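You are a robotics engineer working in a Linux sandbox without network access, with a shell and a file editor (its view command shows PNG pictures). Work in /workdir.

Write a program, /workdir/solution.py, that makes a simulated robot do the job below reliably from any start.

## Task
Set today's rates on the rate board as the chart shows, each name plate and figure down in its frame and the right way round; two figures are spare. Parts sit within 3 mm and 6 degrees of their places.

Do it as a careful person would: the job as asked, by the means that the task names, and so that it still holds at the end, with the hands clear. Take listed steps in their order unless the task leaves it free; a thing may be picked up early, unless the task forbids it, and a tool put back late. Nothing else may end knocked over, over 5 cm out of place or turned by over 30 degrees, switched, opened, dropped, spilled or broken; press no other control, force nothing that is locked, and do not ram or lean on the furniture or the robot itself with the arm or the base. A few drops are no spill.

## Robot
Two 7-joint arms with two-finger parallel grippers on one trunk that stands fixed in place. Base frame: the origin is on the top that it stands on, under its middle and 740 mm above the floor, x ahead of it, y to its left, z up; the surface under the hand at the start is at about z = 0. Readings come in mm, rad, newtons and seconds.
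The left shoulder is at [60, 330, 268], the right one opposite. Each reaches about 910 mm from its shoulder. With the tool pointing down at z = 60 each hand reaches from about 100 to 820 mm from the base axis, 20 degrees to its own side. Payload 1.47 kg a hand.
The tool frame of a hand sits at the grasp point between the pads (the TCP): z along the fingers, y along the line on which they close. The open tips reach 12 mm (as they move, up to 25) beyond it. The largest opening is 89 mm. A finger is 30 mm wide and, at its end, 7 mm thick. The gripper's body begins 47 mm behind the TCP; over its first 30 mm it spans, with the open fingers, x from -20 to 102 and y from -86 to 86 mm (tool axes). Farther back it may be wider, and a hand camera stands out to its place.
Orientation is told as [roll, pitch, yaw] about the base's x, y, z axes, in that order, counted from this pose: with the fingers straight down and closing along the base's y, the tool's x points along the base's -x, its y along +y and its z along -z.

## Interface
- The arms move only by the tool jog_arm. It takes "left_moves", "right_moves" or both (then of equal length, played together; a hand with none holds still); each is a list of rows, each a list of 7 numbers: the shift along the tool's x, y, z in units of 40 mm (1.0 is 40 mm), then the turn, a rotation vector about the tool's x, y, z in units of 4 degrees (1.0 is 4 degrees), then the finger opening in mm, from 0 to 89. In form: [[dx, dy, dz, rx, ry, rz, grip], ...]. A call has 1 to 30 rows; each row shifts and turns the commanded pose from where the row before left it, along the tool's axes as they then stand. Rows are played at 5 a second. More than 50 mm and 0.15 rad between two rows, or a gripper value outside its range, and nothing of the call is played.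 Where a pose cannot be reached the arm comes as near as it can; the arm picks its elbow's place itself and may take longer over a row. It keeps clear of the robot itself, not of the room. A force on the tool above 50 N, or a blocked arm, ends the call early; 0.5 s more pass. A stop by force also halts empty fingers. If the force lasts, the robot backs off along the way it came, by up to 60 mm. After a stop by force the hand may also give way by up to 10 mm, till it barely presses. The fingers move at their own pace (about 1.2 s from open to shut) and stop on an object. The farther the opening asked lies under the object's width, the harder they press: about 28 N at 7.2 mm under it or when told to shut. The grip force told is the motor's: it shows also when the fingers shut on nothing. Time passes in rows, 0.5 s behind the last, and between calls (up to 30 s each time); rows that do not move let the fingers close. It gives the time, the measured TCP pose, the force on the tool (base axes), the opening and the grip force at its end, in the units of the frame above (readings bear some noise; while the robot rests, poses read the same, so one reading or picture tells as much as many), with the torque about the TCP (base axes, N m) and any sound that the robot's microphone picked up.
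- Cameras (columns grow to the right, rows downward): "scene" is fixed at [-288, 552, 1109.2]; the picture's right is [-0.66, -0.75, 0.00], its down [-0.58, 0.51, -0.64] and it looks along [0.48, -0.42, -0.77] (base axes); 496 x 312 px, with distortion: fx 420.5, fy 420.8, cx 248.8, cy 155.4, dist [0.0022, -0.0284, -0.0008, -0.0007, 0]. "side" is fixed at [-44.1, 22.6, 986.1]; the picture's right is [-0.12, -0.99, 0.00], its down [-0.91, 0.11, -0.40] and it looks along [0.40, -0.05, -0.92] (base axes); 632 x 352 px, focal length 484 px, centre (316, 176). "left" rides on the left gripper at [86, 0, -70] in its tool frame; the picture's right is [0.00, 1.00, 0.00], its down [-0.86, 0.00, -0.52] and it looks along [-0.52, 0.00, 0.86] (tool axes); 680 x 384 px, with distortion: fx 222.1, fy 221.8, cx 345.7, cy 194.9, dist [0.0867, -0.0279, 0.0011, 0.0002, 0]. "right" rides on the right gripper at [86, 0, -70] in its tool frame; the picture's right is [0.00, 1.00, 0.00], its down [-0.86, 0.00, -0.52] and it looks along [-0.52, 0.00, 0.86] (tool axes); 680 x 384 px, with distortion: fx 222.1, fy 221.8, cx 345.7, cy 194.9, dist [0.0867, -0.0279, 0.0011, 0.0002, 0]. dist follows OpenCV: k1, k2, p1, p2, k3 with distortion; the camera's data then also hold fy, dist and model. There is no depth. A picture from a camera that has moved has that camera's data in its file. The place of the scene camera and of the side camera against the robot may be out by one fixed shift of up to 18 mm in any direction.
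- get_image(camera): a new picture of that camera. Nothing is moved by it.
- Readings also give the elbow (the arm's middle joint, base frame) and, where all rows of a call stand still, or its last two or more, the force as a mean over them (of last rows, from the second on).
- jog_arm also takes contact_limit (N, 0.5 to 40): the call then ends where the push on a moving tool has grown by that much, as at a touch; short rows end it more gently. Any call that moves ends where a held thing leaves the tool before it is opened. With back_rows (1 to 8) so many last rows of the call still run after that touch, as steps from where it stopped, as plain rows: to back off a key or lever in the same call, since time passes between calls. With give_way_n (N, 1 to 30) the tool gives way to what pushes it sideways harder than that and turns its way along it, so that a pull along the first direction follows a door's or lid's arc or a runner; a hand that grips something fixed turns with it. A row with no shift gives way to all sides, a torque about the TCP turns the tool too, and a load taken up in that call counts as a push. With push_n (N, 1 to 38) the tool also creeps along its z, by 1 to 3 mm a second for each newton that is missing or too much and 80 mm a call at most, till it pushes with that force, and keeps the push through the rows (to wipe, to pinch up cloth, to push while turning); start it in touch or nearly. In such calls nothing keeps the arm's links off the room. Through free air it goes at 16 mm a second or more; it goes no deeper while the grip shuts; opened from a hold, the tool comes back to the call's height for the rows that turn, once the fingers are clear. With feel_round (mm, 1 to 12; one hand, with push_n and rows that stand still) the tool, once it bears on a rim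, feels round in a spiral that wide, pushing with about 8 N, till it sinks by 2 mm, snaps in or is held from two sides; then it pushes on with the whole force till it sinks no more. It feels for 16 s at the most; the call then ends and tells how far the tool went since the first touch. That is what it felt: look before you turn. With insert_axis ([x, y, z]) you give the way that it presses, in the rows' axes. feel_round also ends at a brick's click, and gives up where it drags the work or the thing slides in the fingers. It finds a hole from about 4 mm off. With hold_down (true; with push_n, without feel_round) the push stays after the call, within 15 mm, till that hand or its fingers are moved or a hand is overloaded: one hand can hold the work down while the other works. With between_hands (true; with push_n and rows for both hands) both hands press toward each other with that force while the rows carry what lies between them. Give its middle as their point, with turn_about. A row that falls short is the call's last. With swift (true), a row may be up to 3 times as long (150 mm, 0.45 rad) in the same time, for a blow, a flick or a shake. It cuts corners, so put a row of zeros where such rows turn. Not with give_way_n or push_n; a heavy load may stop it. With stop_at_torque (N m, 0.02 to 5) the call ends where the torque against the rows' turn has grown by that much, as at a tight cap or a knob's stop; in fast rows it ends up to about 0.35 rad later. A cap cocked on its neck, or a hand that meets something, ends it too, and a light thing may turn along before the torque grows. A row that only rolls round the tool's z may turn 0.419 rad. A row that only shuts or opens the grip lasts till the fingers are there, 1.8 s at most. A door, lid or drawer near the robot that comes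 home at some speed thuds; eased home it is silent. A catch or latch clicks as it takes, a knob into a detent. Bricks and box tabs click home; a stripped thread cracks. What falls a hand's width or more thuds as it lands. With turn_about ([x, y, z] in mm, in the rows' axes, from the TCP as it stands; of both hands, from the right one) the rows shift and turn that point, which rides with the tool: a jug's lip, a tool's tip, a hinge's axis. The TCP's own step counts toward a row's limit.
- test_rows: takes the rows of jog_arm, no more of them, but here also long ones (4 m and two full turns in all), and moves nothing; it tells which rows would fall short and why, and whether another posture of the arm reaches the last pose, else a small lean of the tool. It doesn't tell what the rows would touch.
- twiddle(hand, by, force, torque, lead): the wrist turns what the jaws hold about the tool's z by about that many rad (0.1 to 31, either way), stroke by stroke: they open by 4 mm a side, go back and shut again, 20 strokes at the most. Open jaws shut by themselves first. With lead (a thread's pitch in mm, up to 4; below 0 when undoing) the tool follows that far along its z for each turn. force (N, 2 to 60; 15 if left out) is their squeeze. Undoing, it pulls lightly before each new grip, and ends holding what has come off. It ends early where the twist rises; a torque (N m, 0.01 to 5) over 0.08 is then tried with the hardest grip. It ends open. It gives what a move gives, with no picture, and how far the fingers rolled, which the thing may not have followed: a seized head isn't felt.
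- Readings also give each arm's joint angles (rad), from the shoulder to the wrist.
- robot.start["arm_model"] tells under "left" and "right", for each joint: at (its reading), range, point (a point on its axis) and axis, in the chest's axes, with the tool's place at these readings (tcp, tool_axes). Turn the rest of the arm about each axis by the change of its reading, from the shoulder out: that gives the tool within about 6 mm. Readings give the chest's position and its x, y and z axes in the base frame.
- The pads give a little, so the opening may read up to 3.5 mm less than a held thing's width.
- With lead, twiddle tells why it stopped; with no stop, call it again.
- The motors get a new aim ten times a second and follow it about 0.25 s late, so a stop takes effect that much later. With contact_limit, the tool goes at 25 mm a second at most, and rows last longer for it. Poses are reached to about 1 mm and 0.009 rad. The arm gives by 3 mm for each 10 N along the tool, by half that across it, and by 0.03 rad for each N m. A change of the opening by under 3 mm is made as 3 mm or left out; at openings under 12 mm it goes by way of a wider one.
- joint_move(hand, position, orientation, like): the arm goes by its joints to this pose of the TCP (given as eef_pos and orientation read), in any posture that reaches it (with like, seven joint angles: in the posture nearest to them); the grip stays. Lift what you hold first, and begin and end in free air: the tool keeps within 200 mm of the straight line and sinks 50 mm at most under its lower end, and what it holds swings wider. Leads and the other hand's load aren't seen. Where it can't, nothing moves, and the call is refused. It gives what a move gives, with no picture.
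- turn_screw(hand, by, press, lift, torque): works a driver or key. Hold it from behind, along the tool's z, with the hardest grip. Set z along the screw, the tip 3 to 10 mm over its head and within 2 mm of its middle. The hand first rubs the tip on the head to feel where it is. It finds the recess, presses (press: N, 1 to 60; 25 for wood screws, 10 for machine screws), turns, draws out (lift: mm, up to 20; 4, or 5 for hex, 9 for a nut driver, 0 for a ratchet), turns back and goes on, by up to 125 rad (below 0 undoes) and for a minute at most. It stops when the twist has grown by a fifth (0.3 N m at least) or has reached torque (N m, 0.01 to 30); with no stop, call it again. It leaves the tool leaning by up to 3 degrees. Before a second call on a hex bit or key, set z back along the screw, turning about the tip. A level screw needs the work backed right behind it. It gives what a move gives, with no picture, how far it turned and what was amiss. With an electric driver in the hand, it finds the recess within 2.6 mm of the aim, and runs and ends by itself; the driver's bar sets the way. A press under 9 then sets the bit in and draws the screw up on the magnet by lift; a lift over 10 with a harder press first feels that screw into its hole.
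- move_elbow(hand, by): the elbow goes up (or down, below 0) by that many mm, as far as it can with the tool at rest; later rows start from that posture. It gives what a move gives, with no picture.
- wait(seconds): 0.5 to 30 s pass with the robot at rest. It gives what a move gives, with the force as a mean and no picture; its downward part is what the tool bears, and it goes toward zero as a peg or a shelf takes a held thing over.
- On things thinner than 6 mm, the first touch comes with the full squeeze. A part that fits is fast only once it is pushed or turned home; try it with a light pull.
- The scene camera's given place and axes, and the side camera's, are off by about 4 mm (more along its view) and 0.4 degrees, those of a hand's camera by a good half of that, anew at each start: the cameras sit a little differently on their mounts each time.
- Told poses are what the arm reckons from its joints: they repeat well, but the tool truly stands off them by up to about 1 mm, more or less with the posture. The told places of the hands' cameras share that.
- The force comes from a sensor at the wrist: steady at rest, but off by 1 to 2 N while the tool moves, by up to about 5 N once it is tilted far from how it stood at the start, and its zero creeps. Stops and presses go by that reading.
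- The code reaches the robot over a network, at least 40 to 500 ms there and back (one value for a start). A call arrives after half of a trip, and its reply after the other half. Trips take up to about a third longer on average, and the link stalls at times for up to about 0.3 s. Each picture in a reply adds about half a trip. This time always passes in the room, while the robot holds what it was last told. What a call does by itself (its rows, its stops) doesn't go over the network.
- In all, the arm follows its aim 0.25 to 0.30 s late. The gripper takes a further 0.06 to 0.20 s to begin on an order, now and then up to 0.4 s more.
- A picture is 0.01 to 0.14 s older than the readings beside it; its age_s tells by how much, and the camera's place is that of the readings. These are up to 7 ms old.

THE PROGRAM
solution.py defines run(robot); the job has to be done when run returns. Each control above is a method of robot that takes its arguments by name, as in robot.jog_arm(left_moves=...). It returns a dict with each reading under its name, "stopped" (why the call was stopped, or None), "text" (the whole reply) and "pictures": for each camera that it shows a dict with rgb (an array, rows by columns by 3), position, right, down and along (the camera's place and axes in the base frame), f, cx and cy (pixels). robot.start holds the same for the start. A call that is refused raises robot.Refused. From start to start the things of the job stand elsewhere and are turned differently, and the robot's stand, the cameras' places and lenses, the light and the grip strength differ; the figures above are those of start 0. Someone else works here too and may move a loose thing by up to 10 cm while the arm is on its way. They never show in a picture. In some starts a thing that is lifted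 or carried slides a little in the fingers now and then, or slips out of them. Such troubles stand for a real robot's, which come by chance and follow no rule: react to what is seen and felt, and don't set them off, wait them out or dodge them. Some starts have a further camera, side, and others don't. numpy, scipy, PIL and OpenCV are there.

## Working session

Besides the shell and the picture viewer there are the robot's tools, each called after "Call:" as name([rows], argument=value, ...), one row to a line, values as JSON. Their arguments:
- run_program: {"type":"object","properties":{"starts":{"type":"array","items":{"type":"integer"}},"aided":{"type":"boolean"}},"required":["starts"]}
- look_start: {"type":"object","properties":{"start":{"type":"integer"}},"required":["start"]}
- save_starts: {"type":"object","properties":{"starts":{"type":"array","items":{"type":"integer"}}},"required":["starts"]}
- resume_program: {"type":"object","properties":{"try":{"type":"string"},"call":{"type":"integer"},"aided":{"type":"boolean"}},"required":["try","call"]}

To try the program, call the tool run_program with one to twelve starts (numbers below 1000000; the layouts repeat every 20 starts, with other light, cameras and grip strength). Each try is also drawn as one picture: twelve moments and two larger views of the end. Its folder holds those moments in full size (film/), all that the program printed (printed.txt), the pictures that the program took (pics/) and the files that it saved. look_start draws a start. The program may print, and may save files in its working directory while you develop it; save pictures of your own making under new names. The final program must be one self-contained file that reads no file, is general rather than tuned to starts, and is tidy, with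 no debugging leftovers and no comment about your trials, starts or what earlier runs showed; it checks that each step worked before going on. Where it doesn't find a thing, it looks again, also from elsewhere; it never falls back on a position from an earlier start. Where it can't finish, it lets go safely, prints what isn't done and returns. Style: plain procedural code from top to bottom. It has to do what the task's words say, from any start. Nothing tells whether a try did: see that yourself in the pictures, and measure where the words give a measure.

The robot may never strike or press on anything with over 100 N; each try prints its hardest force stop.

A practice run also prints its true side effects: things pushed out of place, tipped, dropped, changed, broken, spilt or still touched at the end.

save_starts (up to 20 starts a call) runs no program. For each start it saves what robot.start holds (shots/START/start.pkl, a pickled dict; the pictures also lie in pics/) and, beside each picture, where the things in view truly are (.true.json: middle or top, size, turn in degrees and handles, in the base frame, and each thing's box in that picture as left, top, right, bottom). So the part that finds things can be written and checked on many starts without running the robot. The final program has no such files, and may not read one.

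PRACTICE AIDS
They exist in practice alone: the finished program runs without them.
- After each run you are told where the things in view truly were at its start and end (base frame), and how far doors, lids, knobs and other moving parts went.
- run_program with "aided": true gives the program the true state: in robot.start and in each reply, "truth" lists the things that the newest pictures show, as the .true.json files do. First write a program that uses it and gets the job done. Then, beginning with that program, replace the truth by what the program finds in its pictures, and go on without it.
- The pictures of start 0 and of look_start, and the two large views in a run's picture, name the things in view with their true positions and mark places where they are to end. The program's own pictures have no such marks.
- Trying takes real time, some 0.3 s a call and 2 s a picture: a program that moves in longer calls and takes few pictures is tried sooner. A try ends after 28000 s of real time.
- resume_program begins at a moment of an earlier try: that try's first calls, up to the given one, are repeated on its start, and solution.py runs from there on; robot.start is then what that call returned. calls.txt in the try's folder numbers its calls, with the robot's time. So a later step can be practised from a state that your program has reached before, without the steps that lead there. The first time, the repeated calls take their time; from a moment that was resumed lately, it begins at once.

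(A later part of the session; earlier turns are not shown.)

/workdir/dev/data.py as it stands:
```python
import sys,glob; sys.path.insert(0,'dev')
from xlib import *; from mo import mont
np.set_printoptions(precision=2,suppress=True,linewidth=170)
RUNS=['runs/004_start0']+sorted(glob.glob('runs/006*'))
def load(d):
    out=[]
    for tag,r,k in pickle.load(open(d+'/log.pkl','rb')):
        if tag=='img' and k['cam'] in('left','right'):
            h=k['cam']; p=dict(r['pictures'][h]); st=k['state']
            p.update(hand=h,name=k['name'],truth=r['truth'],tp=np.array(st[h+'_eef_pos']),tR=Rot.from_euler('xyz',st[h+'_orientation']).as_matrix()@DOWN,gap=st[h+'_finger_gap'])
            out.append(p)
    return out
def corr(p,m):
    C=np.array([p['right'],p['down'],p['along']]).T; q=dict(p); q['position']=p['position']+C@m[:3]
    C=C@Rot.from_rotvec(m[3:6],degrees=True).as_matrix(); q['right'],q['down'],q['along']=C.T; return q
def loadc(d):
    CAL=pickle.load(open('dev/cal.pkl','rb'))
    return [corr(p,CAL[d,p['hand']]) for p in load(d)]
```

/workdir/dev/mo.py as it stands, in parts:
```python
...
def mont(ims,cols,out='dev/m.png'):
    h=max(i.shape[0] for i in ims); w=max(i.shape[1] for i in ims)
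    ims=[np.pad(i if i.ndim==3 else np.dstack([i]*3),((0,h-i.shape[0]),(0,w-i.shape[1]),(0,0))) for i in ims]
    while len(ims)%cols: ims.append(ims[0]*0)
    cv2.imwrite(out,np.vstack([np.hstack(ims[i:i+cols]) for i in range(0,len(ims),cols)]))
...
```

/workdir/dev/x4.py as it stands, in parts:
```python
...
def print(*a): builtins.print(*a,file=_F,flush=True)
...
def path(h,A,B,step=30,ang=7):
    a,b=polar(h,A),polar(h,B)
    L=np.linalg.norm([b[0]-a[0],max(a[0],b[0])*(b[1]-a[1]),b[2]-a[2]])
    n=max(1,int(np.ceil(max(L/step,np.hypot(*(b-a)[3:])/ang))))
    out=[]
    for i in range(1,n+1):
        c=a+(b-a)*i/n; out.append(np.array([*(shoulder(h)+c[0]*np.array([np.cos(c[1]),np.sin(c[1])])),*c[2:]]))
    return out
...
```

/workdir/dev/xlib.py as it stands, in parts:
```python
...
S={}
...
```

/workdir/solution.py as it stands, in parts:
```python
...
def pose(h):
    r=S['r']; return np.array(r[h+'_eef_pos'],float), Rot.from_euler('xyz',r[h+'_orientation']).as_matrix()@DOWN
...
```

View /workdir/dev/m.png

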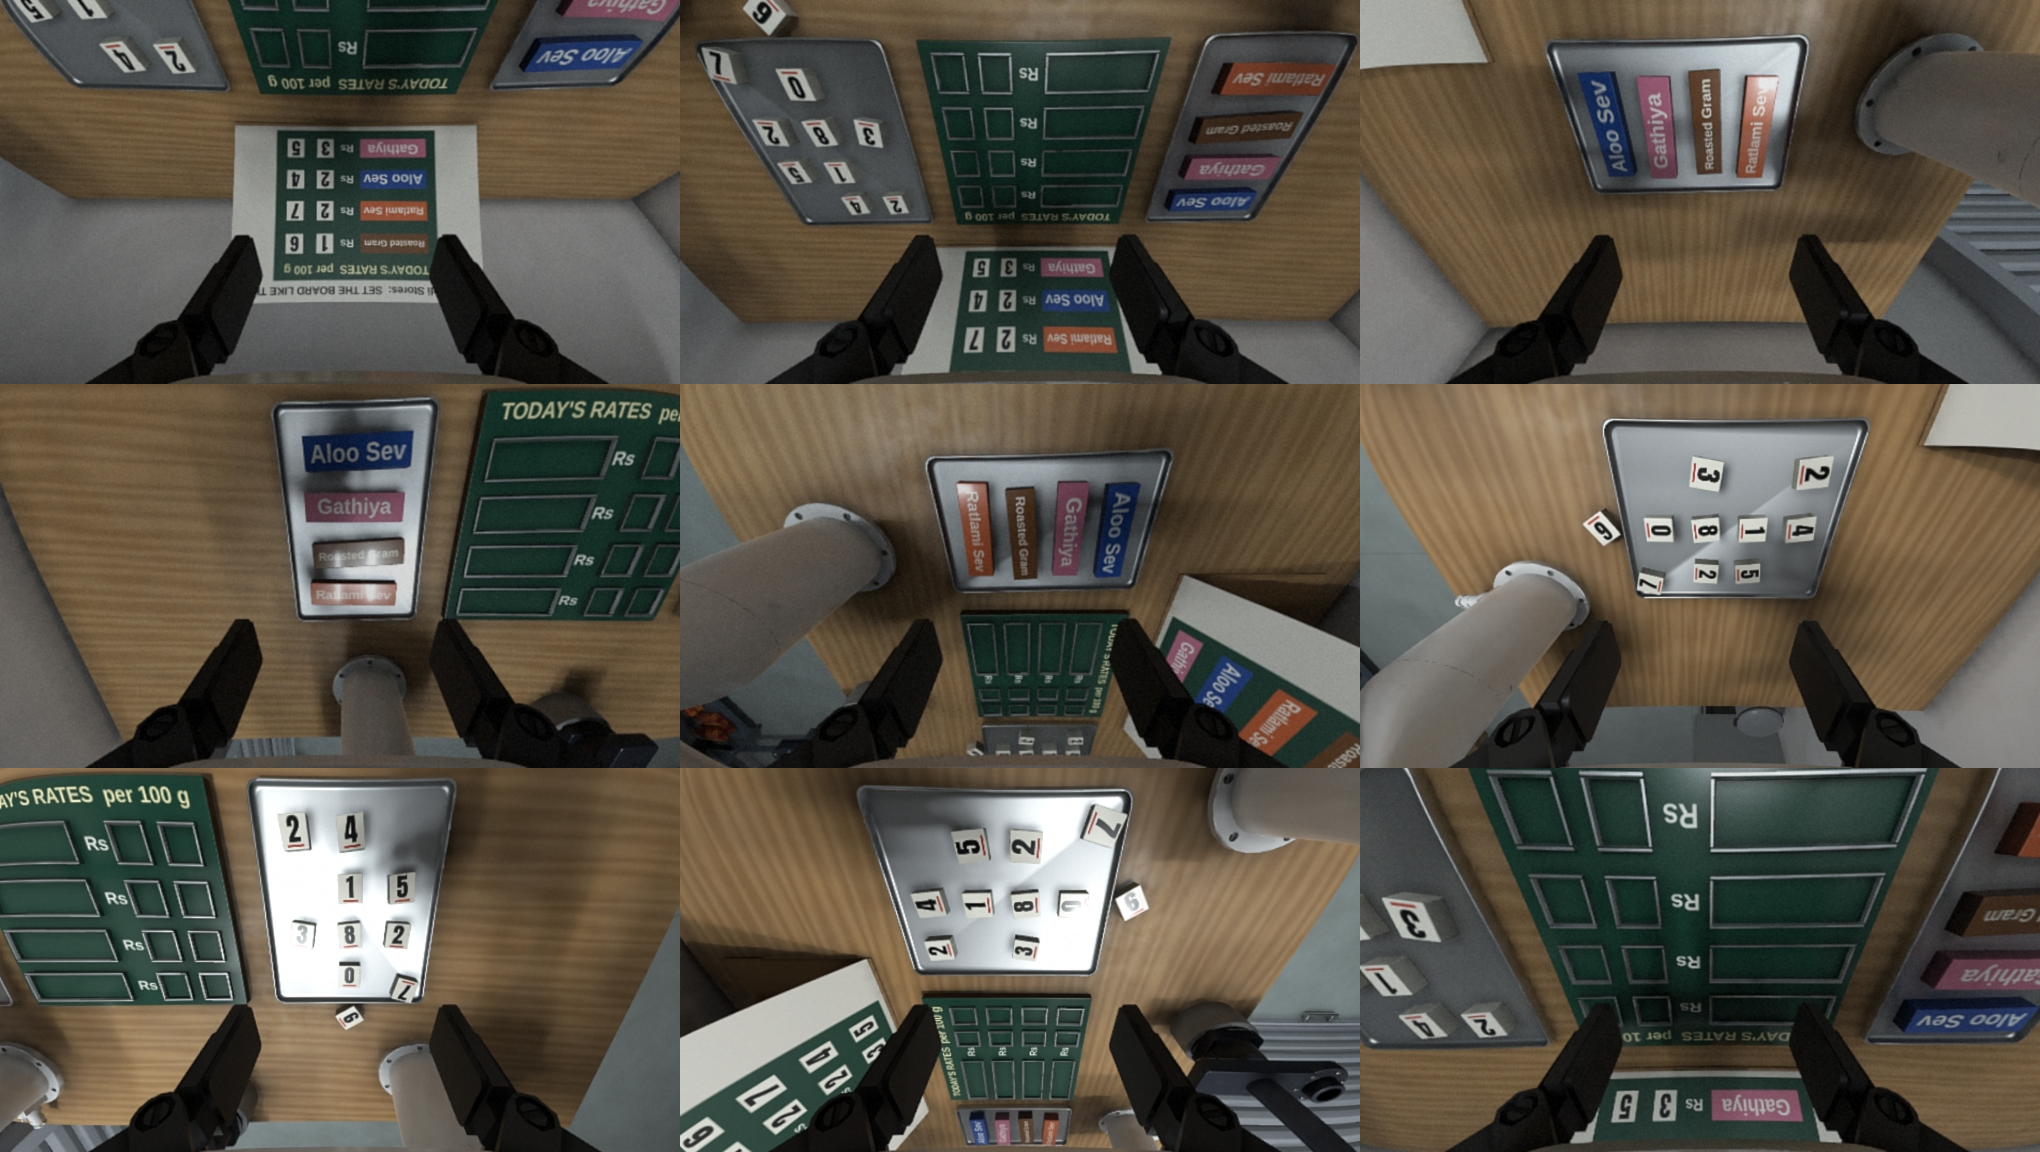

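```bash
cd /workdir && python3 - <<'E'
import sys; sys.path.insert(0,'dev')
from data import *
D=load(RUNS[2])
I=[i for i,p in enumerate(D) if 'ratlami' in p['name'] or 'figure one' in p['name']]
print([D[i]['name'] for i in I])
sel=[i for i in I if D[i]['name'].split(':')[0] in ('pre','hover','done')]
sel=sel[-6:]
mont([D[i]['rgb'][:,:,::-1] for i in sel],3)
print([t for t in D[14]['truth'] if 'seven' in t['name']])
E
```

```text
['look:ratlami sev plate', 'pre:ratlami sev plate', 'lift:ratlami sev plate', 'hover:ratlami sev plate', 'done:ratlami sev plate', 'look:figure one tile', 'pre:figure one tile', 'lift:figure one tile', 'hover:figure one tile', 'done:figure one tile']
[{'name': 'figure seven tile', 'centre': [225.0, -294.0, 13.0], 'size': [30.0, 34.0, 18.0], 'yaw': 74.0, 'tilt': 0, 'foot_top_z': [4.0, 22.0]}]
```

View /workdir/dev/m.png

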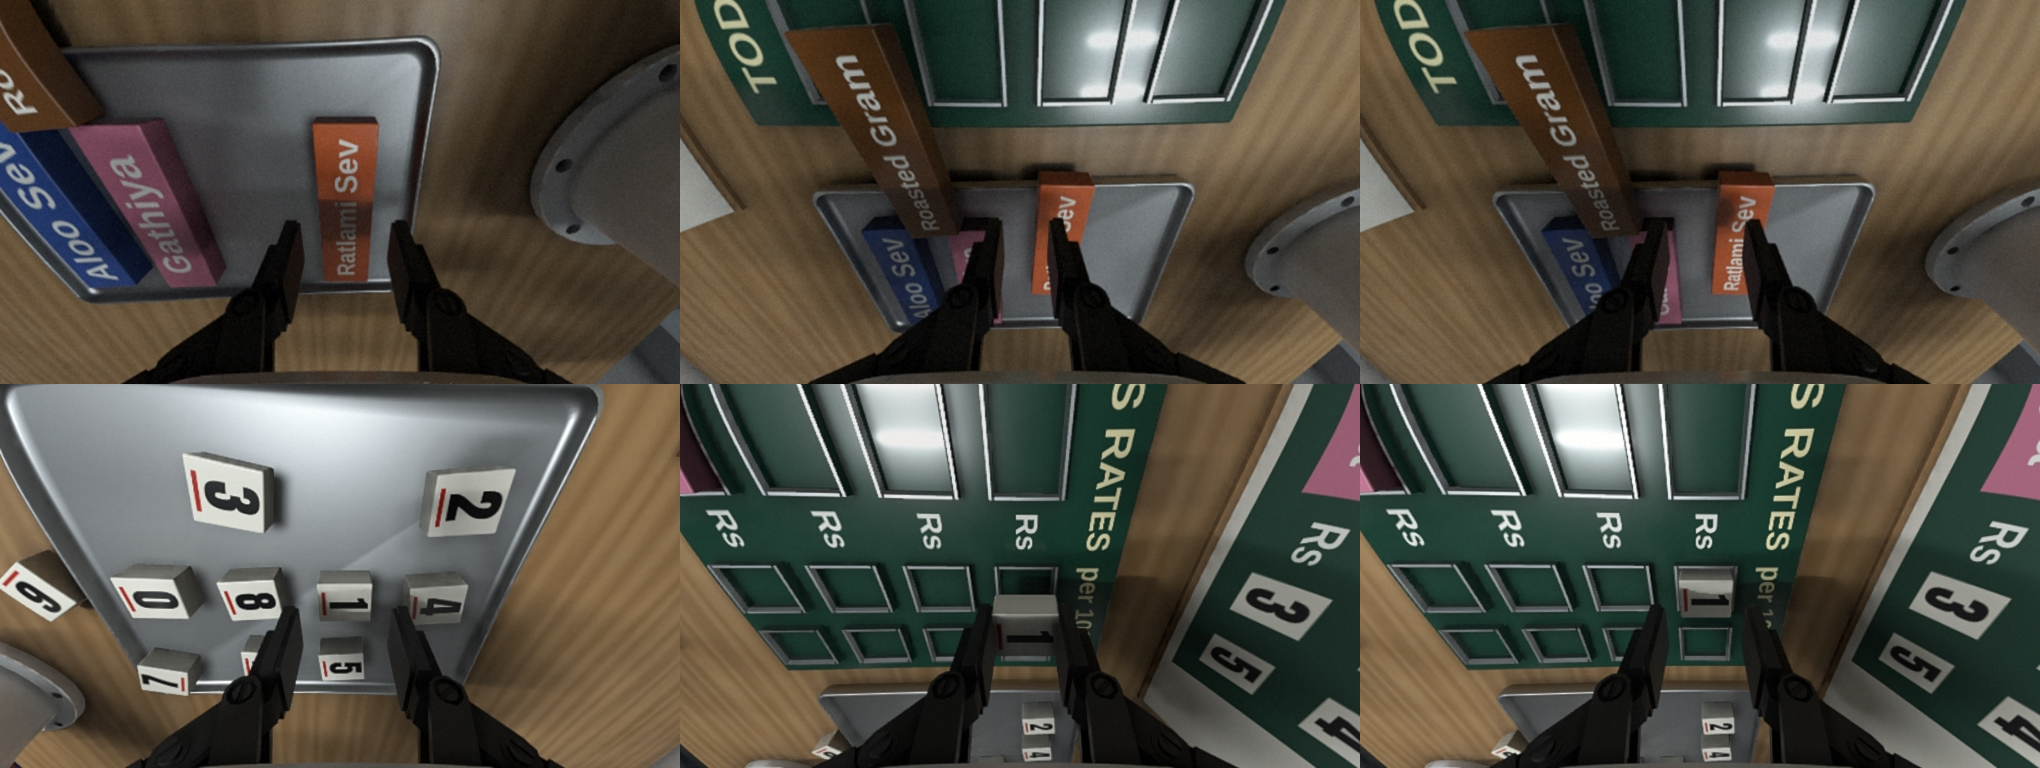

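```bash
cd /workdir && cat > dev/p_head.py <<'E'
"""Sets the name plates and figures on the rate board as the chart shows.

Everything is found by its print in the pictures of the hand cameras. Lengths are in mm and
angles in degrees. A frame is a 4 x 4 matrix in base axes. The frame of a printed face has x
along the line of print, y up the print and z out of the face. The frame of a hand sits at the
TCP, with x toward its camera and z toward its wrist; a pose lists the arguments of frame().
"""
from itertools import product
from types import SimpleNamespace

import cv2
import numpy as np
from numpy.linalg import inv, norm
from scipy.optimize import least_squares
from scipy.spatial.transform import Rotation

# The things of the job.
FIGURE_SIZE = (30, 34)
PLATE_SIZE = (120, 34)
THICKNESS = 18
BOARD_SIZE = (290, 270)
BOARD_TOP = 16
RIM_HEIGHT = 6
TRAY_TOP = 13
ROWS = (72, 14, -44, -102)
PLATE_COLUMN = -68
MARK_COLUMN = 16
FIGURE_COLUMNS = (56, 110)
CHART_SLOPE = 60
CHART_SCALE = 0.96

E
cat > dev/p_see.py <<'E'
FIGURES = tuple("0123456789")
PLATES = tuple(name for name in WORD_PRINT if name != "Rs")
CELLS = [(x, y, PLATES if x == PLATE_COLUMN else FIGURES)
         for y in ROWS for x in (PLATE_COLUMN, *FIGURE_COLUMNS)]


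# ---------------------------------------------------------------- geometry

def frame(x=0.0, y=0.0, z=0.0, yaw=0.0, pitch=0.0, roll=0.0):
    result = np.eye(4)
    result[:3, :3] = Rotation.from_euler("ZYX", [yaw, pitch, roll], degrees=True).as_matrix()
    result[:3, 3] = x, y, z
    return result


def pose_of(place):
    return np.r_[place[:3, 3], Rotation.from_matrix(place[:3, :3]).as_euler("ZYX", degrees=True)]


def apply(place, points):
    return np.asarray(points, float) @ place[:3, :3].T + place[:3, 3]


def apart(one, other):
    """Level distance between two frames."""
    return norm(one[:2, 3] - other[:2, 3])


def grid(width, height, step=1):
    """Points of a face about its middle, laid out like the pixels of a picture."""
    xs, ys = np.arange(0, width, step), np.arange(0, height, step)
    x, y = np.meshgrid(xs - xs.mean(), ys.mean() - ys)
    return np.dstack([x, y, np.zeros_like(x)])


def size_of(name):
    return PLATE_SIZE if name in PLATES else FIGURE_SIZE


def kind_of(name):
    return PLATES if name in PLATES else FIGURES


# ---------------------------------------------------------------- the prints

def blur(image, sigma):
    return cv2.GaussianBlur(np.float32(image), (0, 0), sigma)


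def glyphs_in(drawing):
    """The glyphs of a drawing, as arrays of ink cover from 0 to 1."""
    glyphs = []
    for block in drawing.strip().split("\n\n"):
        for lines in zip(*(line.split("|")[1:-1] for line in block.splitlines())):
            glyphs.append(np.float32([[SHADES.index(c) for c in line] for line in lines]) / 9)
    return glyphs


def make_prints():
    """Each print as it stands on its face, one pixel to the mm, less 1 mm of border."""
    digits = glyphs_in(FIGURE_PRINT)
    digits.append(digits[6][::-1, ::-1])
    prints = {}
    for name, glyph in zip(FIGURES, digits):
        prints[name] = np.pad(glyph, ((1, 6), (7, 7)))
        prints[name][28:31, 5:23] = [[0.6], [0.8], [0.15]]  # the line under a figure
        prints["chart " + name] = np.pad(glyph, ((1, 1), (5, 5)))
    for name, drawing in WORD_PRINT.items():
        glyph = glyphs_in(drawing)[0]
        across, down = (np.subtract(size_of(name), 2) - glyph.shape[::-1]) // 2
        prints[name] = np.pad(glyph, ((down, down), (across, across)))
    return prints


PRINTS = make_prints()


# ---------------------------------------------------------------- pictures

def project(view, place, points):
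    """Pixels at which the points of a frame show."""
    x, y, z = np.moveaxis(np.float32(apply(inv(view.camera) @ place, points)), -1, 0)
    x, y = x / np.maximum(z, 1), y / np.maximum(z, 1)
    k1, k2, p1, p2, k3 = map(float, view.lens["dist"])
    r2 = np.minimum(x * x + y * y, 3.3)
    radial = 1 + r2 * (k1 + r2 * (k2 + r2 * k3))
    column = x * radial + 2 * p1 * x * y + p2 * (r2 + 2 * x * x)
    row = y * radial + 2 * p2 * x * y + p1 * (r2 + 2 * y * y)
    return np.float32(np.stack([view.lens["f"] * column + view.lens["cx"],
                                view.lens["fy"] * row + view.lens["cy"]], -1))


def finger_length(gap):
    """How far the fingertips reach beyond the TCP at an opening."""
    return np.interp(gap, (34, 45, 60, 75, 89), (24.7, 23.6, 21.1, 17.2, 11.8))


def make_view(picture, mount, hand_frame, gap):
    """A picture with its camera's frame and a mask of the pixels that the fingers leave clear."""
    told = np.eye(4)
    told[:3] = np.transpose([picture[key] for key in ("right", "down", "along", "position")])
    rgb = np.float32(picture["rgb"])
    view = SimpleNamespace(camera=told @ mount, hand=hand_frame, lens=picture, rgb=rgb,
                           grey=rgb @ np.float32([0.2, 0.6, 0.2]),
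                           clear=np.ones(rgb.shape[:2], np.uint8))
    tip, inner = -finger_length(gap), gap / 2
    pad = list(product((-17, 17), (inner - 1, inner + 11), (tip - 2, tip + 40)))
    link = [*product((-20, 20), (inner - 1, inner + 22), (tip + 40,)),
            *product((-20, 20), (15, 86), (60,))]
    for side, corners in product((-1, 1), (pad, link)):
        outline = cv2.convexHull(project(view, hand_frame, np.multiply(corners, (1, side, 1))))
        cv2.fillConvexPoly(view.clear, np.int32(outline), 0)
    return view


def flatten(view, image, place, points):
    """What an image of the view shows at the points of a face, and which of them are in sight."""
    pixels = project(view, place, points)
    return (cv2.remap(image, pixels, None, cv2.INTER_CUBIC, borderMode=cv2.BORDER_REPLICATE),
            cv2.remap(view.clear, pixels, None, cv2.INTER_NEAREST))


def ink_on(view, place, points, name):
    """Contrast of the strokes on a face against their ground; shadows drop out of it."""
    grey, seen = flatten(view, view.grey, place, points)
    sign = 1 if name in WORD_PRINT else -1
    disc = cv2.getStructuringElement(cv2.MORPH_ELLIPSE, (11, 11))
    ground = sign * cv2.morphologyEx(sign * blur(grey, 0.6), cv2.MORPH_OPEN, disc)
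    return sign * (grey - ground) / (np.abs(ground) + 10) * seen, seen


def match(view, names, place, margin, turns=(0,), ranges=(1,)):
    """Slides prints over a face, also turned and nearer or farther along the line of sight.

    Gives (likeness, name, frame) for each print, the best first.
    """
    height, width = PRINTS[names[0]].shape
    points = grid(width + 2 * margin, height + 2 * margin)
    models = {name: blur(PRINTS[name], 1) for name in names}
    best = {name: (-1, name, place) for name in names}
    for turn, share in product(turns, ranges):
        trial = place @ frame(yaw=turn)
        trial[:3, 3] += (share - 1) * (place[:3, 3] - view.camera[:3, 3])
        ink = blur(ink_on(view, trial, points, names[0])[0], 0.6)
        for name in names:
            scores = cv2.matchTemplate(ink, models[name], cv2.TM_CCOEFF_NORMED)
            _, score, _, (column, row) = cv2.minMaxLoc(scores)
            if score > best[name][0]:
                best[name] = (score, name, trial @ frame(column - margin, margin - row))
    return sorted(best.values(), key=lambda entry: -entry[0])


def compare(view, name, place, sigma):
    """Likeness of a face to a print, what differs, and how that changes with the face's pose."""
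    points = grid(*PRINTS[name].shape[::-1])
    ink, seen = ink_on(view, place, points, name)
    eye = apply(inv(place), view.camera[:3, 3])
    if (PRINTS[name] * seen).sum() < 0.7 * PRINTS[name].sum() or eye[2] < 0.2 * norm(eye):
        return 0.0, np.zeros(0), np.zeros((0, 6))
    model = blur(PRINTS[name], 0.7 * norm(eye) / view.lens["f"])
    down, across = (blur(slope * seen, sigma).ravel() for slope in np.gradient(model))
    ink, model = blur(ink, sigma).ravel(), blur(model * seen, sigma).ravel()
    points = points.reshape(-1, 3)
    slope = np.c_[across, -down, np.zeros_like(down)] / model.std()
    slope[:, 2] = (slope * (points - eye)).sum(1) / eye[2]
    ink = (ink - ink.mean()) / max(ink.std(), 0.01)
    model = (model - model.mean()) / model.std()
    likeness = float((ink * model).mean())
    twist = np.radians(np.cross(points, slope)[:, ::-1])
    return likeness, ink - likeness * model, np.c_[slope, twist]


def align(views, name, place, spread):
    """Fits the frame of a print to views; spread tells how far each part of its pose may be off.

    Gives the least likeness among the views and the frame.
    """
    start, stiffness = place, np.diag(1 / np.square(spread, dtype=float))
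    for sigma in (2, 1.2, 0.7):
        for _ in range(8):
            normal, pull = stiffness.copy(), stiffness @ pose_of(inv(start) @ place)
            scores = []
            for view in views:
                likeness, error, slope = compare(view, name, place, sigma)
                weighted = slope.T / (1 + (error / 0.5) ** 2) / sigma ** 2
                normal += weighted @ slope
                pull += weighted @ error
                scores.append(likeness)
            step = -np.linalg.solve(normal, pull)
            place = place @ frame(*step)
            if np.abs(step).max() < 0.05 * sigma ** 2:
                break
    return min(scores), place


def recognise(view, names, place, margin, turns, ranges, spread):
    """Which of the prints a face bears, as (likeness, name, frame); None where that isn't plain."""
    rough = match(view, names, place, margin, turns, ranges)
    fits = []
    for score, name, near in rough[:4]:
        if rough[0][0] > 0.6 and score > rough[0][0] - 0.12:
            likeness, fitted = align([view], name, near, spread)
            fits.append((likeness, name, fitted))
    fits.sort(key=lambda fit: -fit[0])
    if not fits or fits[0][0] < ALIKE or (fits[1:] and 1 - fits[1][0] < 1.3 * (1 - fits[0][0])):
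        return None
    return fits[0]


def printed_spots(view, names):
    """Rough frames of the places where strokes fill the middle of a part's outline alone."""
    height = view.camera[2, 3] - PART_LEVEL
    level = frame(*(view.camera[:2, 3] + 0.8 * height * view.camera[:2, 2]), PART_LEVEL)
    points = grid(3 * int(height), 3 * int(height))
    ink = ink_on(view, level, points, names[0])[0]
    busy = np.sqrt(np.abs(cv2.cornerMinEigenVal(blur(np.minimum(ink, 1), 0.8), 7)))
    busy, points = blur(busy if names == PLATES else np.maximum(ink, 0), 1)[::2, ::2], points[::2, ::2]
    face = np.array(size_of(names[0])) / 2 - 1
    text = (48, 8) if names == PLATES else (6, 14)
    window = grid(*[4 * int(norm(face) / 2) + 2] * 2, 2)
    yaws = range(0, 180, 6 if names == PLATES else 12)
    scores = []
    for yaw in yaws:
        offset = np.abs(apply(frame(yaw=-yaw), window)[..., :2])
        middle = (offset < text).all(-1)
        border = (offset < face).all(-1) & (offset > np.add(text, 2)).any(-1)
        inner, outer = (cv2.filter2D(busy, -1, zone / zone.sum()) for zone in (middle, border))
        scores.append((inner - outer) / (inner + outer + (0.02 if names == PLATES else 0.2)))
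    best, turn = np.max(scores, 0), np.argmax(scores, 0)
    spots = []
    while best.max() > 0.25 and len(spots) < 3 * len(names):
        at = np.unravel_index(best.argmax(), best.shape)
        spot = frame(*points[at], yaws[turn[at]])
        spots.append((best[at], level @ spot))
        best[(np.abs(apply(inv(spot), points)[..., :2]) < face).all(-1)] = 0
    return spots
E
cat > dev/build.py <<'E'
import sys,os
parts=['p_head','p_const','p_font','p_see','p_find','p_move','p_job']
src=''.join(open(f'dev/{p}.py').read() for p in parts if os.path.exists(f'dev/{p}.py'))
open('dev/sol.py','w').write(src)
if len(sys.argv)>1:
    open('solution.py','w').write(src+''.join(open(f'dev/{p}.py').read() for p in sys.argv[1:] if p!='final'))
E
cat > dev/p_const.py <<'E'
PART_LEVEL = 26
ALIKE = 0.85
SHADES = " .:-=+*#%@"
E
python3 dev/build.py
cat > dev/d2.py <<'E'
import sys,time; sys.path.insert(0,'dev')
import data, pickle
from data import RUNS, mont
from sol import *
cv2.setNumThreads(1)
def views(d,cal=True):
    out=[]
    for p in (data.loadc if cal else data.load)(d):
        H=np.eye(4); H[:3,:3]=p['tR']@np.diag([1,-1,-1]); H[:3,3]=p['tp']
        v=make_view(p,np.eye(4),H,p['gap']); v.name=p['name']; v.side=p['hand']; v.truth=p['truth']; yield v
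NUM='zero one two three four five six seven eight nine'.split()
def tname(t):
    n=t['name']
    if n.endswith('tile'): return str(NUM.index(n.split()[1]))
    if n.endswith(' plate'): return n[:-6].title()
def tparts(truth):
    return [(tname(t),frame(*np.add(t['centre'],[0,0,9]),t['yaw']),t['tilt']) for t in truth if tname(t)]
E
python3 - <<'E'
import sys; sys.path.insert(0,'dev')
from d2 import *
ims=[]
for v in views(RUNS[2]):
    if v.name in('board','pre:figure one tile','hover:figure one tile','hover:aloo sev plate'):
        im=np.uint8(np.clip(v.rgb[:,:,::-1]*1.5,0,255)).copy(); cv2.drawContours(im,cv2.findContours(1-v.clear,0,1)[0],-1,(0,0,255)); ims.append(im)
mont(ims,2)
E
```

```text
(no output)
```

View /workdir/dev/m.png

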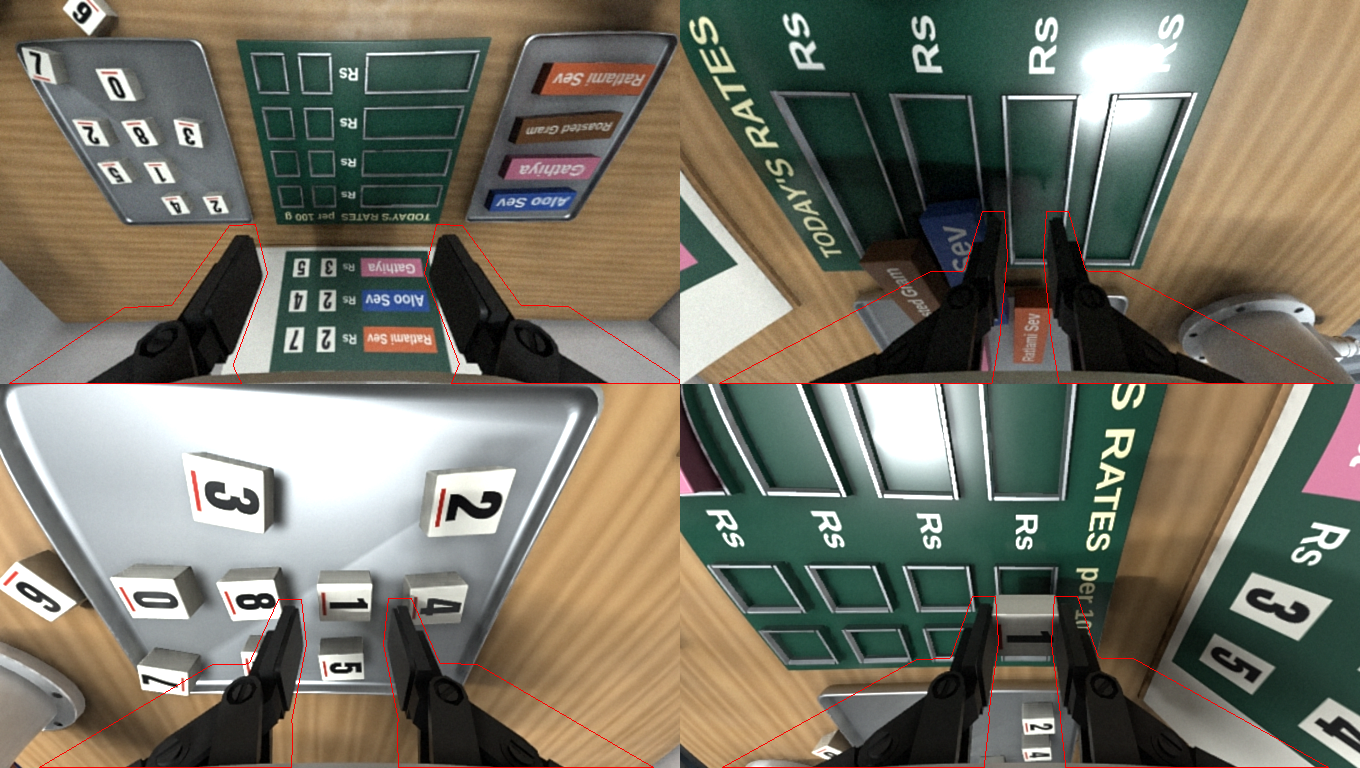

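```bash
cd /workdir && python3 - <<'E'
s=open('dev/p_see.py').read()
s=s.replace('''    pad = list(product((-17, 17), (inner - 1, inner + 11), (tip - 2, tip + 40)))
    link = [*product((-20, 20), (inner - 1, inner + 22), (tip + 40,)),
            *product((-20, 20), (15, 86), (60,))]''','''    pad = list(product((-15, 15), (inner, inner + 11), (tip, tip + 42)))
    link = [*product((-16, 16), (inner, inner + 20), (tip + 40,)),
            *product((-20, 20), (17, inner + 45), (60,))]''')
open('dev/p_see.py','w').write(s)
E
python3 dev/build.py
cat > dev/e1.py <<'E'
from d2 import *
d=RUNS[int(sys.argv[1])]
for v in views(d):
    if v.name not in('survey','final'): continue
    T=tparts(v.truth)
    for names in (FIGURES,PLATES):
        t0=time.time(); S=printed_spots(v,names); t1=time.time()
        out=[]
        for n,F,tilt in T:
            if n not in names: continue
            px=project(v,F,grid(*size_of(n),6)); eye=v.camera[:3,3]-F[:3,3]
            if cv2.remap(v.clear,px,None,0).mean()<.95 or norm(eye)>370: continue
            k=[i for i,(s,G) in enumerate(S) if apart(F,G)<14]
            sc,G=align([v],n,F,(10,10,10,20,5,5)); e=pose_of(inv(F)@G)
            out.append('%s:%s(%s) %.2f z%.1f'%(n[:3],k[0] if k else 'MISS','%.2f,%d,%d'%(S[k[0]][0],apart(F,S[k[0]][1]),(pose_of(inv(F)@S[k[0]][1])[3]+90)%180-90) if k else '',sc,e[2]))
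        if out: print(v.name[0],v.side[0],len(S),'%.2fs'%(t1-t0),' '.join(out))
E
python3 dev/e1.py 0;python3 dev/e1.py 2
```

```text
s l 12 1.57s Roa:0(0.74,2,-2) 0.93 z0.0 Rat:2(0.59,2,1) 0.83 z-7.8 Alo:1(0.61,3,-1) 0.93 z0.0 Gat:3(0.59,1,1) 0.95 z-1.3
s l 12 1.70s Roa:MISS() 0.49 z-0.1 Rat:MISS() 0.47 z-0.5 Alo:2(0.62,2,-1) 0.97 z0.4 Gat:3(0.60,1,1) 0.97 z-0.0
s l 12 1.62s Roa:MISS() 0.80 z-3.7 Rat:MISS() 0.73 z-6.0 Alo:2(0.58,3,-1) 0.94 z-0.5 Gat:3(0.56,1,1) 0.90 z1.6
s r 30 0.53s 1:12(0.57,1,4) 0.99 z-6.7 6:6(0.61,2,-1) 0.96 z-7.3 2:0(0.66,1,1) 0.98 z-4.2 7:10(0.59,3,-8) 0.96 z-7.5 2:8(0.61,2,-2) 0.97 z-5.7 4:5(0.63,3,-1) 0.98 z-6.6 3:4(0.63,1,3) 0.98 z-3.0 5:3(0.64,2,0) 0.97 z-4.4 8:1(0.66,1,1) 0.97 z-4.8 0:2(0.65,0,7) 0.98 z-2.8
s r 30 0.60s 1:18(0.55,1,4) 0.98 z-5.0 6:3(0.62,0,-1) 0.98 z-7.6 2:2(0.62,2,1) 0.98 z-2.9 7:4(0.62,6,-8) 0.96 z-6.3 2:5(0.60,0,-2) 0.98 z-5.3 4:0(0.65,1,-1) 0.98 z-4.4 3:MISS() 0.33 z-46.6 5:1(0.64,0,0) 0.98 z-4.2 8:6(0.58,0,1) 0.97 z-6.6 0:10(0.56,0,-5) 0.97 z-7.0
s r 30 0.54s 1:25(0.59,1,4) 0.99 z-6.3 6:17(0.60,1,-1) 0.97 z-1.3 2:4(0.64,3,1) 0.97 z-7.6 7:8(0.63,5,-8) 0.95 z-13.9 2:10(0.63,1,-2) 0.99 z-2.0 4:1(0.66,1,-1) 0.98 z-6.2 3:13(0.61,3,3) 0.98 z-4.5 5:0(0.68,1,0) 0.98 z-3.5 8:5(0.64,1,1) 0.98 z-3.4 0:MISS() 0.55 z-23.1
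f l 30 0.35s 1:10(0.57,5,5) 0.98 z-6.0 2:4(0.64,6,5) 0.99 z-3.0 2:0(0.66,4,-6) 0.99 z-3.5 4:8(0.62,8,5) 0.99 z-1.9 3:3(0.64,2,-6) 0.99 z-1.3 5:1(0.65,5,5) 0.99 z-2.5
f l 12 0.37s Rat:MISS() 0.96 z0.7 Alo:5(0.58,2,0) 0.99 z0.0 Gat:4(0.59,1,0) 0.99 z-1.1
f l 30 0.38s 1:8(0.61,2,5) 0.99 z-4.4 2:5(0.64,2,5) 0.99 z-1.8 2:MISS() 0.76 z-15.4 3:MISS() 0.93 z-4.7
f l 12 0.38s Roa:1(0.64,2,0) 0.89 z0.3 Rat:MISS() 0.91 z-2.9 Alo:6(0.56,6,0) 0.95 z1.6
f l 30 0.38s 1:12(0.59,1,5) 0.99 z-1.5 6:1(0.66,3,5) 0.99 z-1.2 2:4(0.63,3,5) 0.99 z-2.9 2:6(0.62,5,-6) 0.98 z-4.9 4:MISS() 0.95 z-5.8 3:7(0.61,7,-6) 0.97 z-3.2
f l 12 0.40s Roa:0(0.68,13,0) 0.97 z0.2 Rat:1(0.62,12,0) 0.90 z-4.4 Alo:4(0.55,10,0) 0.91 z-3.7
f r 30 0.37s 1:10(0.56,6,-6) 0.99 z-3.9 2:3(0.65,5,-6) 0.99 z-3.2 2:1(0.66,3,-6) 0.99 z-2.4 4:9(0.61,8,5) 0.99 z-2.2 3:4(0.65,2,-6) 0.99 z-1.5 5:0(0.66,5,-6) 0.99 z-2.5
f r 12 0.41s Rat:MISS() 0.97 z-0.4 Alo:4(0.57,2,0) 0.99 z-0.0 Gat:9(0.53,3,0) 0.98 z-1.4
f r 30 0.46s 1:19(0.57,6,5) 1.00 z-1.7 6:8(0.66,8,5) 0.99 z-1.2 2:9(0.65,6,-6) 0.99 z-2.2 2:12(0.63,6,-6) 0.99 z-1.4 4:23(0.55,13,5) 0.97 z-4.6 3:11(0.64,7,-6) 0.99 z-3.3
f r 30 0.38s 1:14(0.59,2,5) 0.99 z-1.2 6:3(0.68,5,5) 0.99 z-0.5 2:9(0.62,3,-6) 0.99 z-1.8 2:11(0.61,5,-6) 0.99 z-3.6 4:MISS() 0.95 z-9.4 3:6(0.64,7,-6) 0.98 z-3.4 8:19(0.56,4,-11) 0.96 z-3.2
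f r 12 0.40s Roa:0(0.70,10,0) 0.98 z-0.4 Rat:MISS() 0.75 z-14.9 Alo:3(0.55,11,0) 0.89 z-3.9
s l 12 0.94s Roa:0(0.67,1,3) 0.91 z0.5 Rat:1(0.59,4,1) 0.73 z-10.5 Alo:3(0.54,3,-2) 0.94 z0.3 Gat:2(0.54,1,0) 0.94 z-1.2
s l 12 0.96s Roa:MISS() 0.44 z-0.4 Rat:MISS() 0.63 z-1.2 Alo:2(0.55,1,-2) 0.96 z0.1 Gat:3(0.55,4,0) 0.95 z-0.1
s l 12 0.88s Roa:MISS() 0.74 z-4.2 Rat:3(0.56,3,1) 0.82 z-10.8 Alo:5(0.51,3,-2) 0.93 z0.1 Gat:4(0.54,0,0) 0.93 z1.4
s r 30 0.51s 1:10(0.57,2,4) 0.99 z-4.9 6:5(0.64,6,3) 0.98 z-3.2 2:1(0.67,1,1) 0.98 z-4.0 7:18(0.54,3,-2) 0.97 z-6.9 2:7(0.63,2,-2) 0.97 z-8.1 4:6(0.63,3,-1) 0.97 z-6.4 3:3(0.65,0,3) 0.99 z-3.1 5:4(0.64,2,0) 0.97 z-5.0 8:0(0.68,2,1) 0.98 z-3.7 0:2(0.66,2,-5) 0.98 z-3.9
s r 30 0.54s 1:MISS() 0.99 z-5.3 6:6(0.60,6,3) 0.97 z-8.7 2:5(0.61,0,1) 0.98 z-2.0 7:MISS() 0.96 z-8.6 2:20(0.56,1,-2) 0.98 z-2.8 4:0(0.64,4,-1) 0.98 z-2.1 3:MISS() 0.92 z-7.8 5:1(0.63,2,0) 0.98 z-4.9 8:23(0.56,2,1) 0.98 z-5.9 0:28(0.54,2,-5) 0.97 z-7.4
s r 30 0.54s 1:24(0.58,0,4) 0.99 z-4.3 6:MISS() 0.88 z-12.2 2:7(0.64,3,1) 0.97 z-6.7 7:MISS() 0.94 z-5.7 2:19(0.60,0,-2) 0.99 z-1.7 4:5(0.64,3,-1) 0.97 z-5.4 3:26(0.57,1,3) 0.98 z-5.2 5:0(0.67,3,0) 0.97 z-3.4 8:21(0.59,0,1) 0.97 z-4.9 0:MISS() 0.51 z-18.8
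f l 30 0.33s 1:9(0.55,6,5) 0.99 z-9.4 2:8(0.62,6,-6) 0.98 z-1.2 2:2(0.65,4,-6) 0.99 z-2.1 4:4(0.65,8,-6) 0.99 z-2.8 3:3(0.65,2,-6) 0.99 z-1.4 5:0(0.67,6,5) 0.99 z-2.0
f l 12 0.36s Alo:MISS() 0.95 z0.2 Gat:2(0.55,2,0) 0.98 z-1.7
f l 30 0.31s 1:7(0.58,3,5) 0.99 z-5.9 2:3(0.64,3,-6) 0.99 z-2.4 2:MISS() 0.74 z-13.7 3:24(0.43,4,5) 0.92 z-5.7
f l 12 0.31s Roa:MISS() 0.80 z-22.4 Alo:9(0.46,10,-2) 0.92 z0.9
f l 30 0.32s 1:7(0.57,2,5) 0.99 z-1.0 2:3(0.61,2,-6) 0.99 z-2.4 2:4(0.61,4,-6) 0.98 z-3.3 4:0(0.63,5,5) 0.98 z-4.9 3:2(0.62,5,-6) 0.98 z-2.1
f l 12 0.30s Roa:0(0.67,10,2) 0.95 z-4.4 Rat:1(0.60,2,-4) 0.89 z-7.9 Alo:MISS() 0.97 z-1.9
f r 30 0.35s 1:10(0.58,5,5) 0.99 z-3.4 2:9(0.64,4,-6) 0.98 z0.1 2:5(0.66,1,-6) 0.99 z-1.8 4:2(0.66,3,5) 0.99 z-1.4 3:6(0.66,1,-6) 0.99 z-1.1 5:4(0.66,5,5) 0.99 z-1.7
f r 12 0.35s Alo:11(0.51,11,4) 0.97 z0.9 Gat:4(0.57,2,0) 0.98 z-1.3
f r 30 0.34s 1:15(0.56,5,5) 0.99 z-2.0 2:10(0.64,4,-6) 0.98 z-2.0 2:11(0.64,5,-6) 0.99 z-1.9 4:9(0.64,6,5) 0.98 z-4.1 3:12(0.62,6,-6) 0.98 z-2.6
f r 30 0.32s 1:12(0.57,1,5) 0.99 z-0.2 2:5(0.64,3,-6) 0.99 z-0.5 2:6(0.63,4,-6) 0.98 z-0.3 4:2(0.65,6,-6) 0.99 z-1.8 3:4(0.64,7,-6) 0.98 z-2.9
f r 12 0.36s Roa:0(0.73,10,2) 0.95 z-3.7 Rat:1(0.68,2,-4) 0.93 z-6.1 Alo:MISS() 0.97 z-1.7
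```

```bash
cd /workdir && python3 - <<'E'
import sys; sys.path.insert(0,'dev')
from d2 import *
ims=[];st=[]
V=[v for v in views(RUNS[0]) if v.name in('survey','final')]
for v in (V[0],V[1],V[6],V[9]):
    height = view_h= v.camera[2, 3] - PART_LEVEL
    level = frame(*(v.camera[:2, 3] + 0.8 * height * v.camera[:2, 2]), PART_LEVEL); n=3*int(height)
    ink=ink_on(v,level,grid(n,n),PLATES[0])[0]; im=np.dstack([np.uint8(np.clip(ink*255,0,255))]*3).copy()
    for s,G in printed_spots(v,PLATES):
        c=apply(inv(level)@G,[[-60,-17,0],[60,-17,0],[60,17,0],[-60,17,0]]); cv2.polylines(im,[np.int32(np.c_[c[:,0]+n/2,n/2-c[:,1]])],True,(0,0,255))
    ims.append(cv2.resize(im,(480,480),interpolation=cv2.INTER_AREA))
    F=[F for n,F,_ in tparts(v.truth) if n.startswith('Rat')][0]
    a=ink_on(v,F,grid(118,32),PLATES[0])[0]
    st.append(cv2.resize(np.uint8(np.clip(np.vstack([flatten(v,v.grey,F,grid(118,32))[0],a/a.max()*255,PRINTS['Ratlami Sev']*255]),0,255)),None,fx=4,fy=4))
mont(ims+st,4)
E
```

```text
(no output)
```

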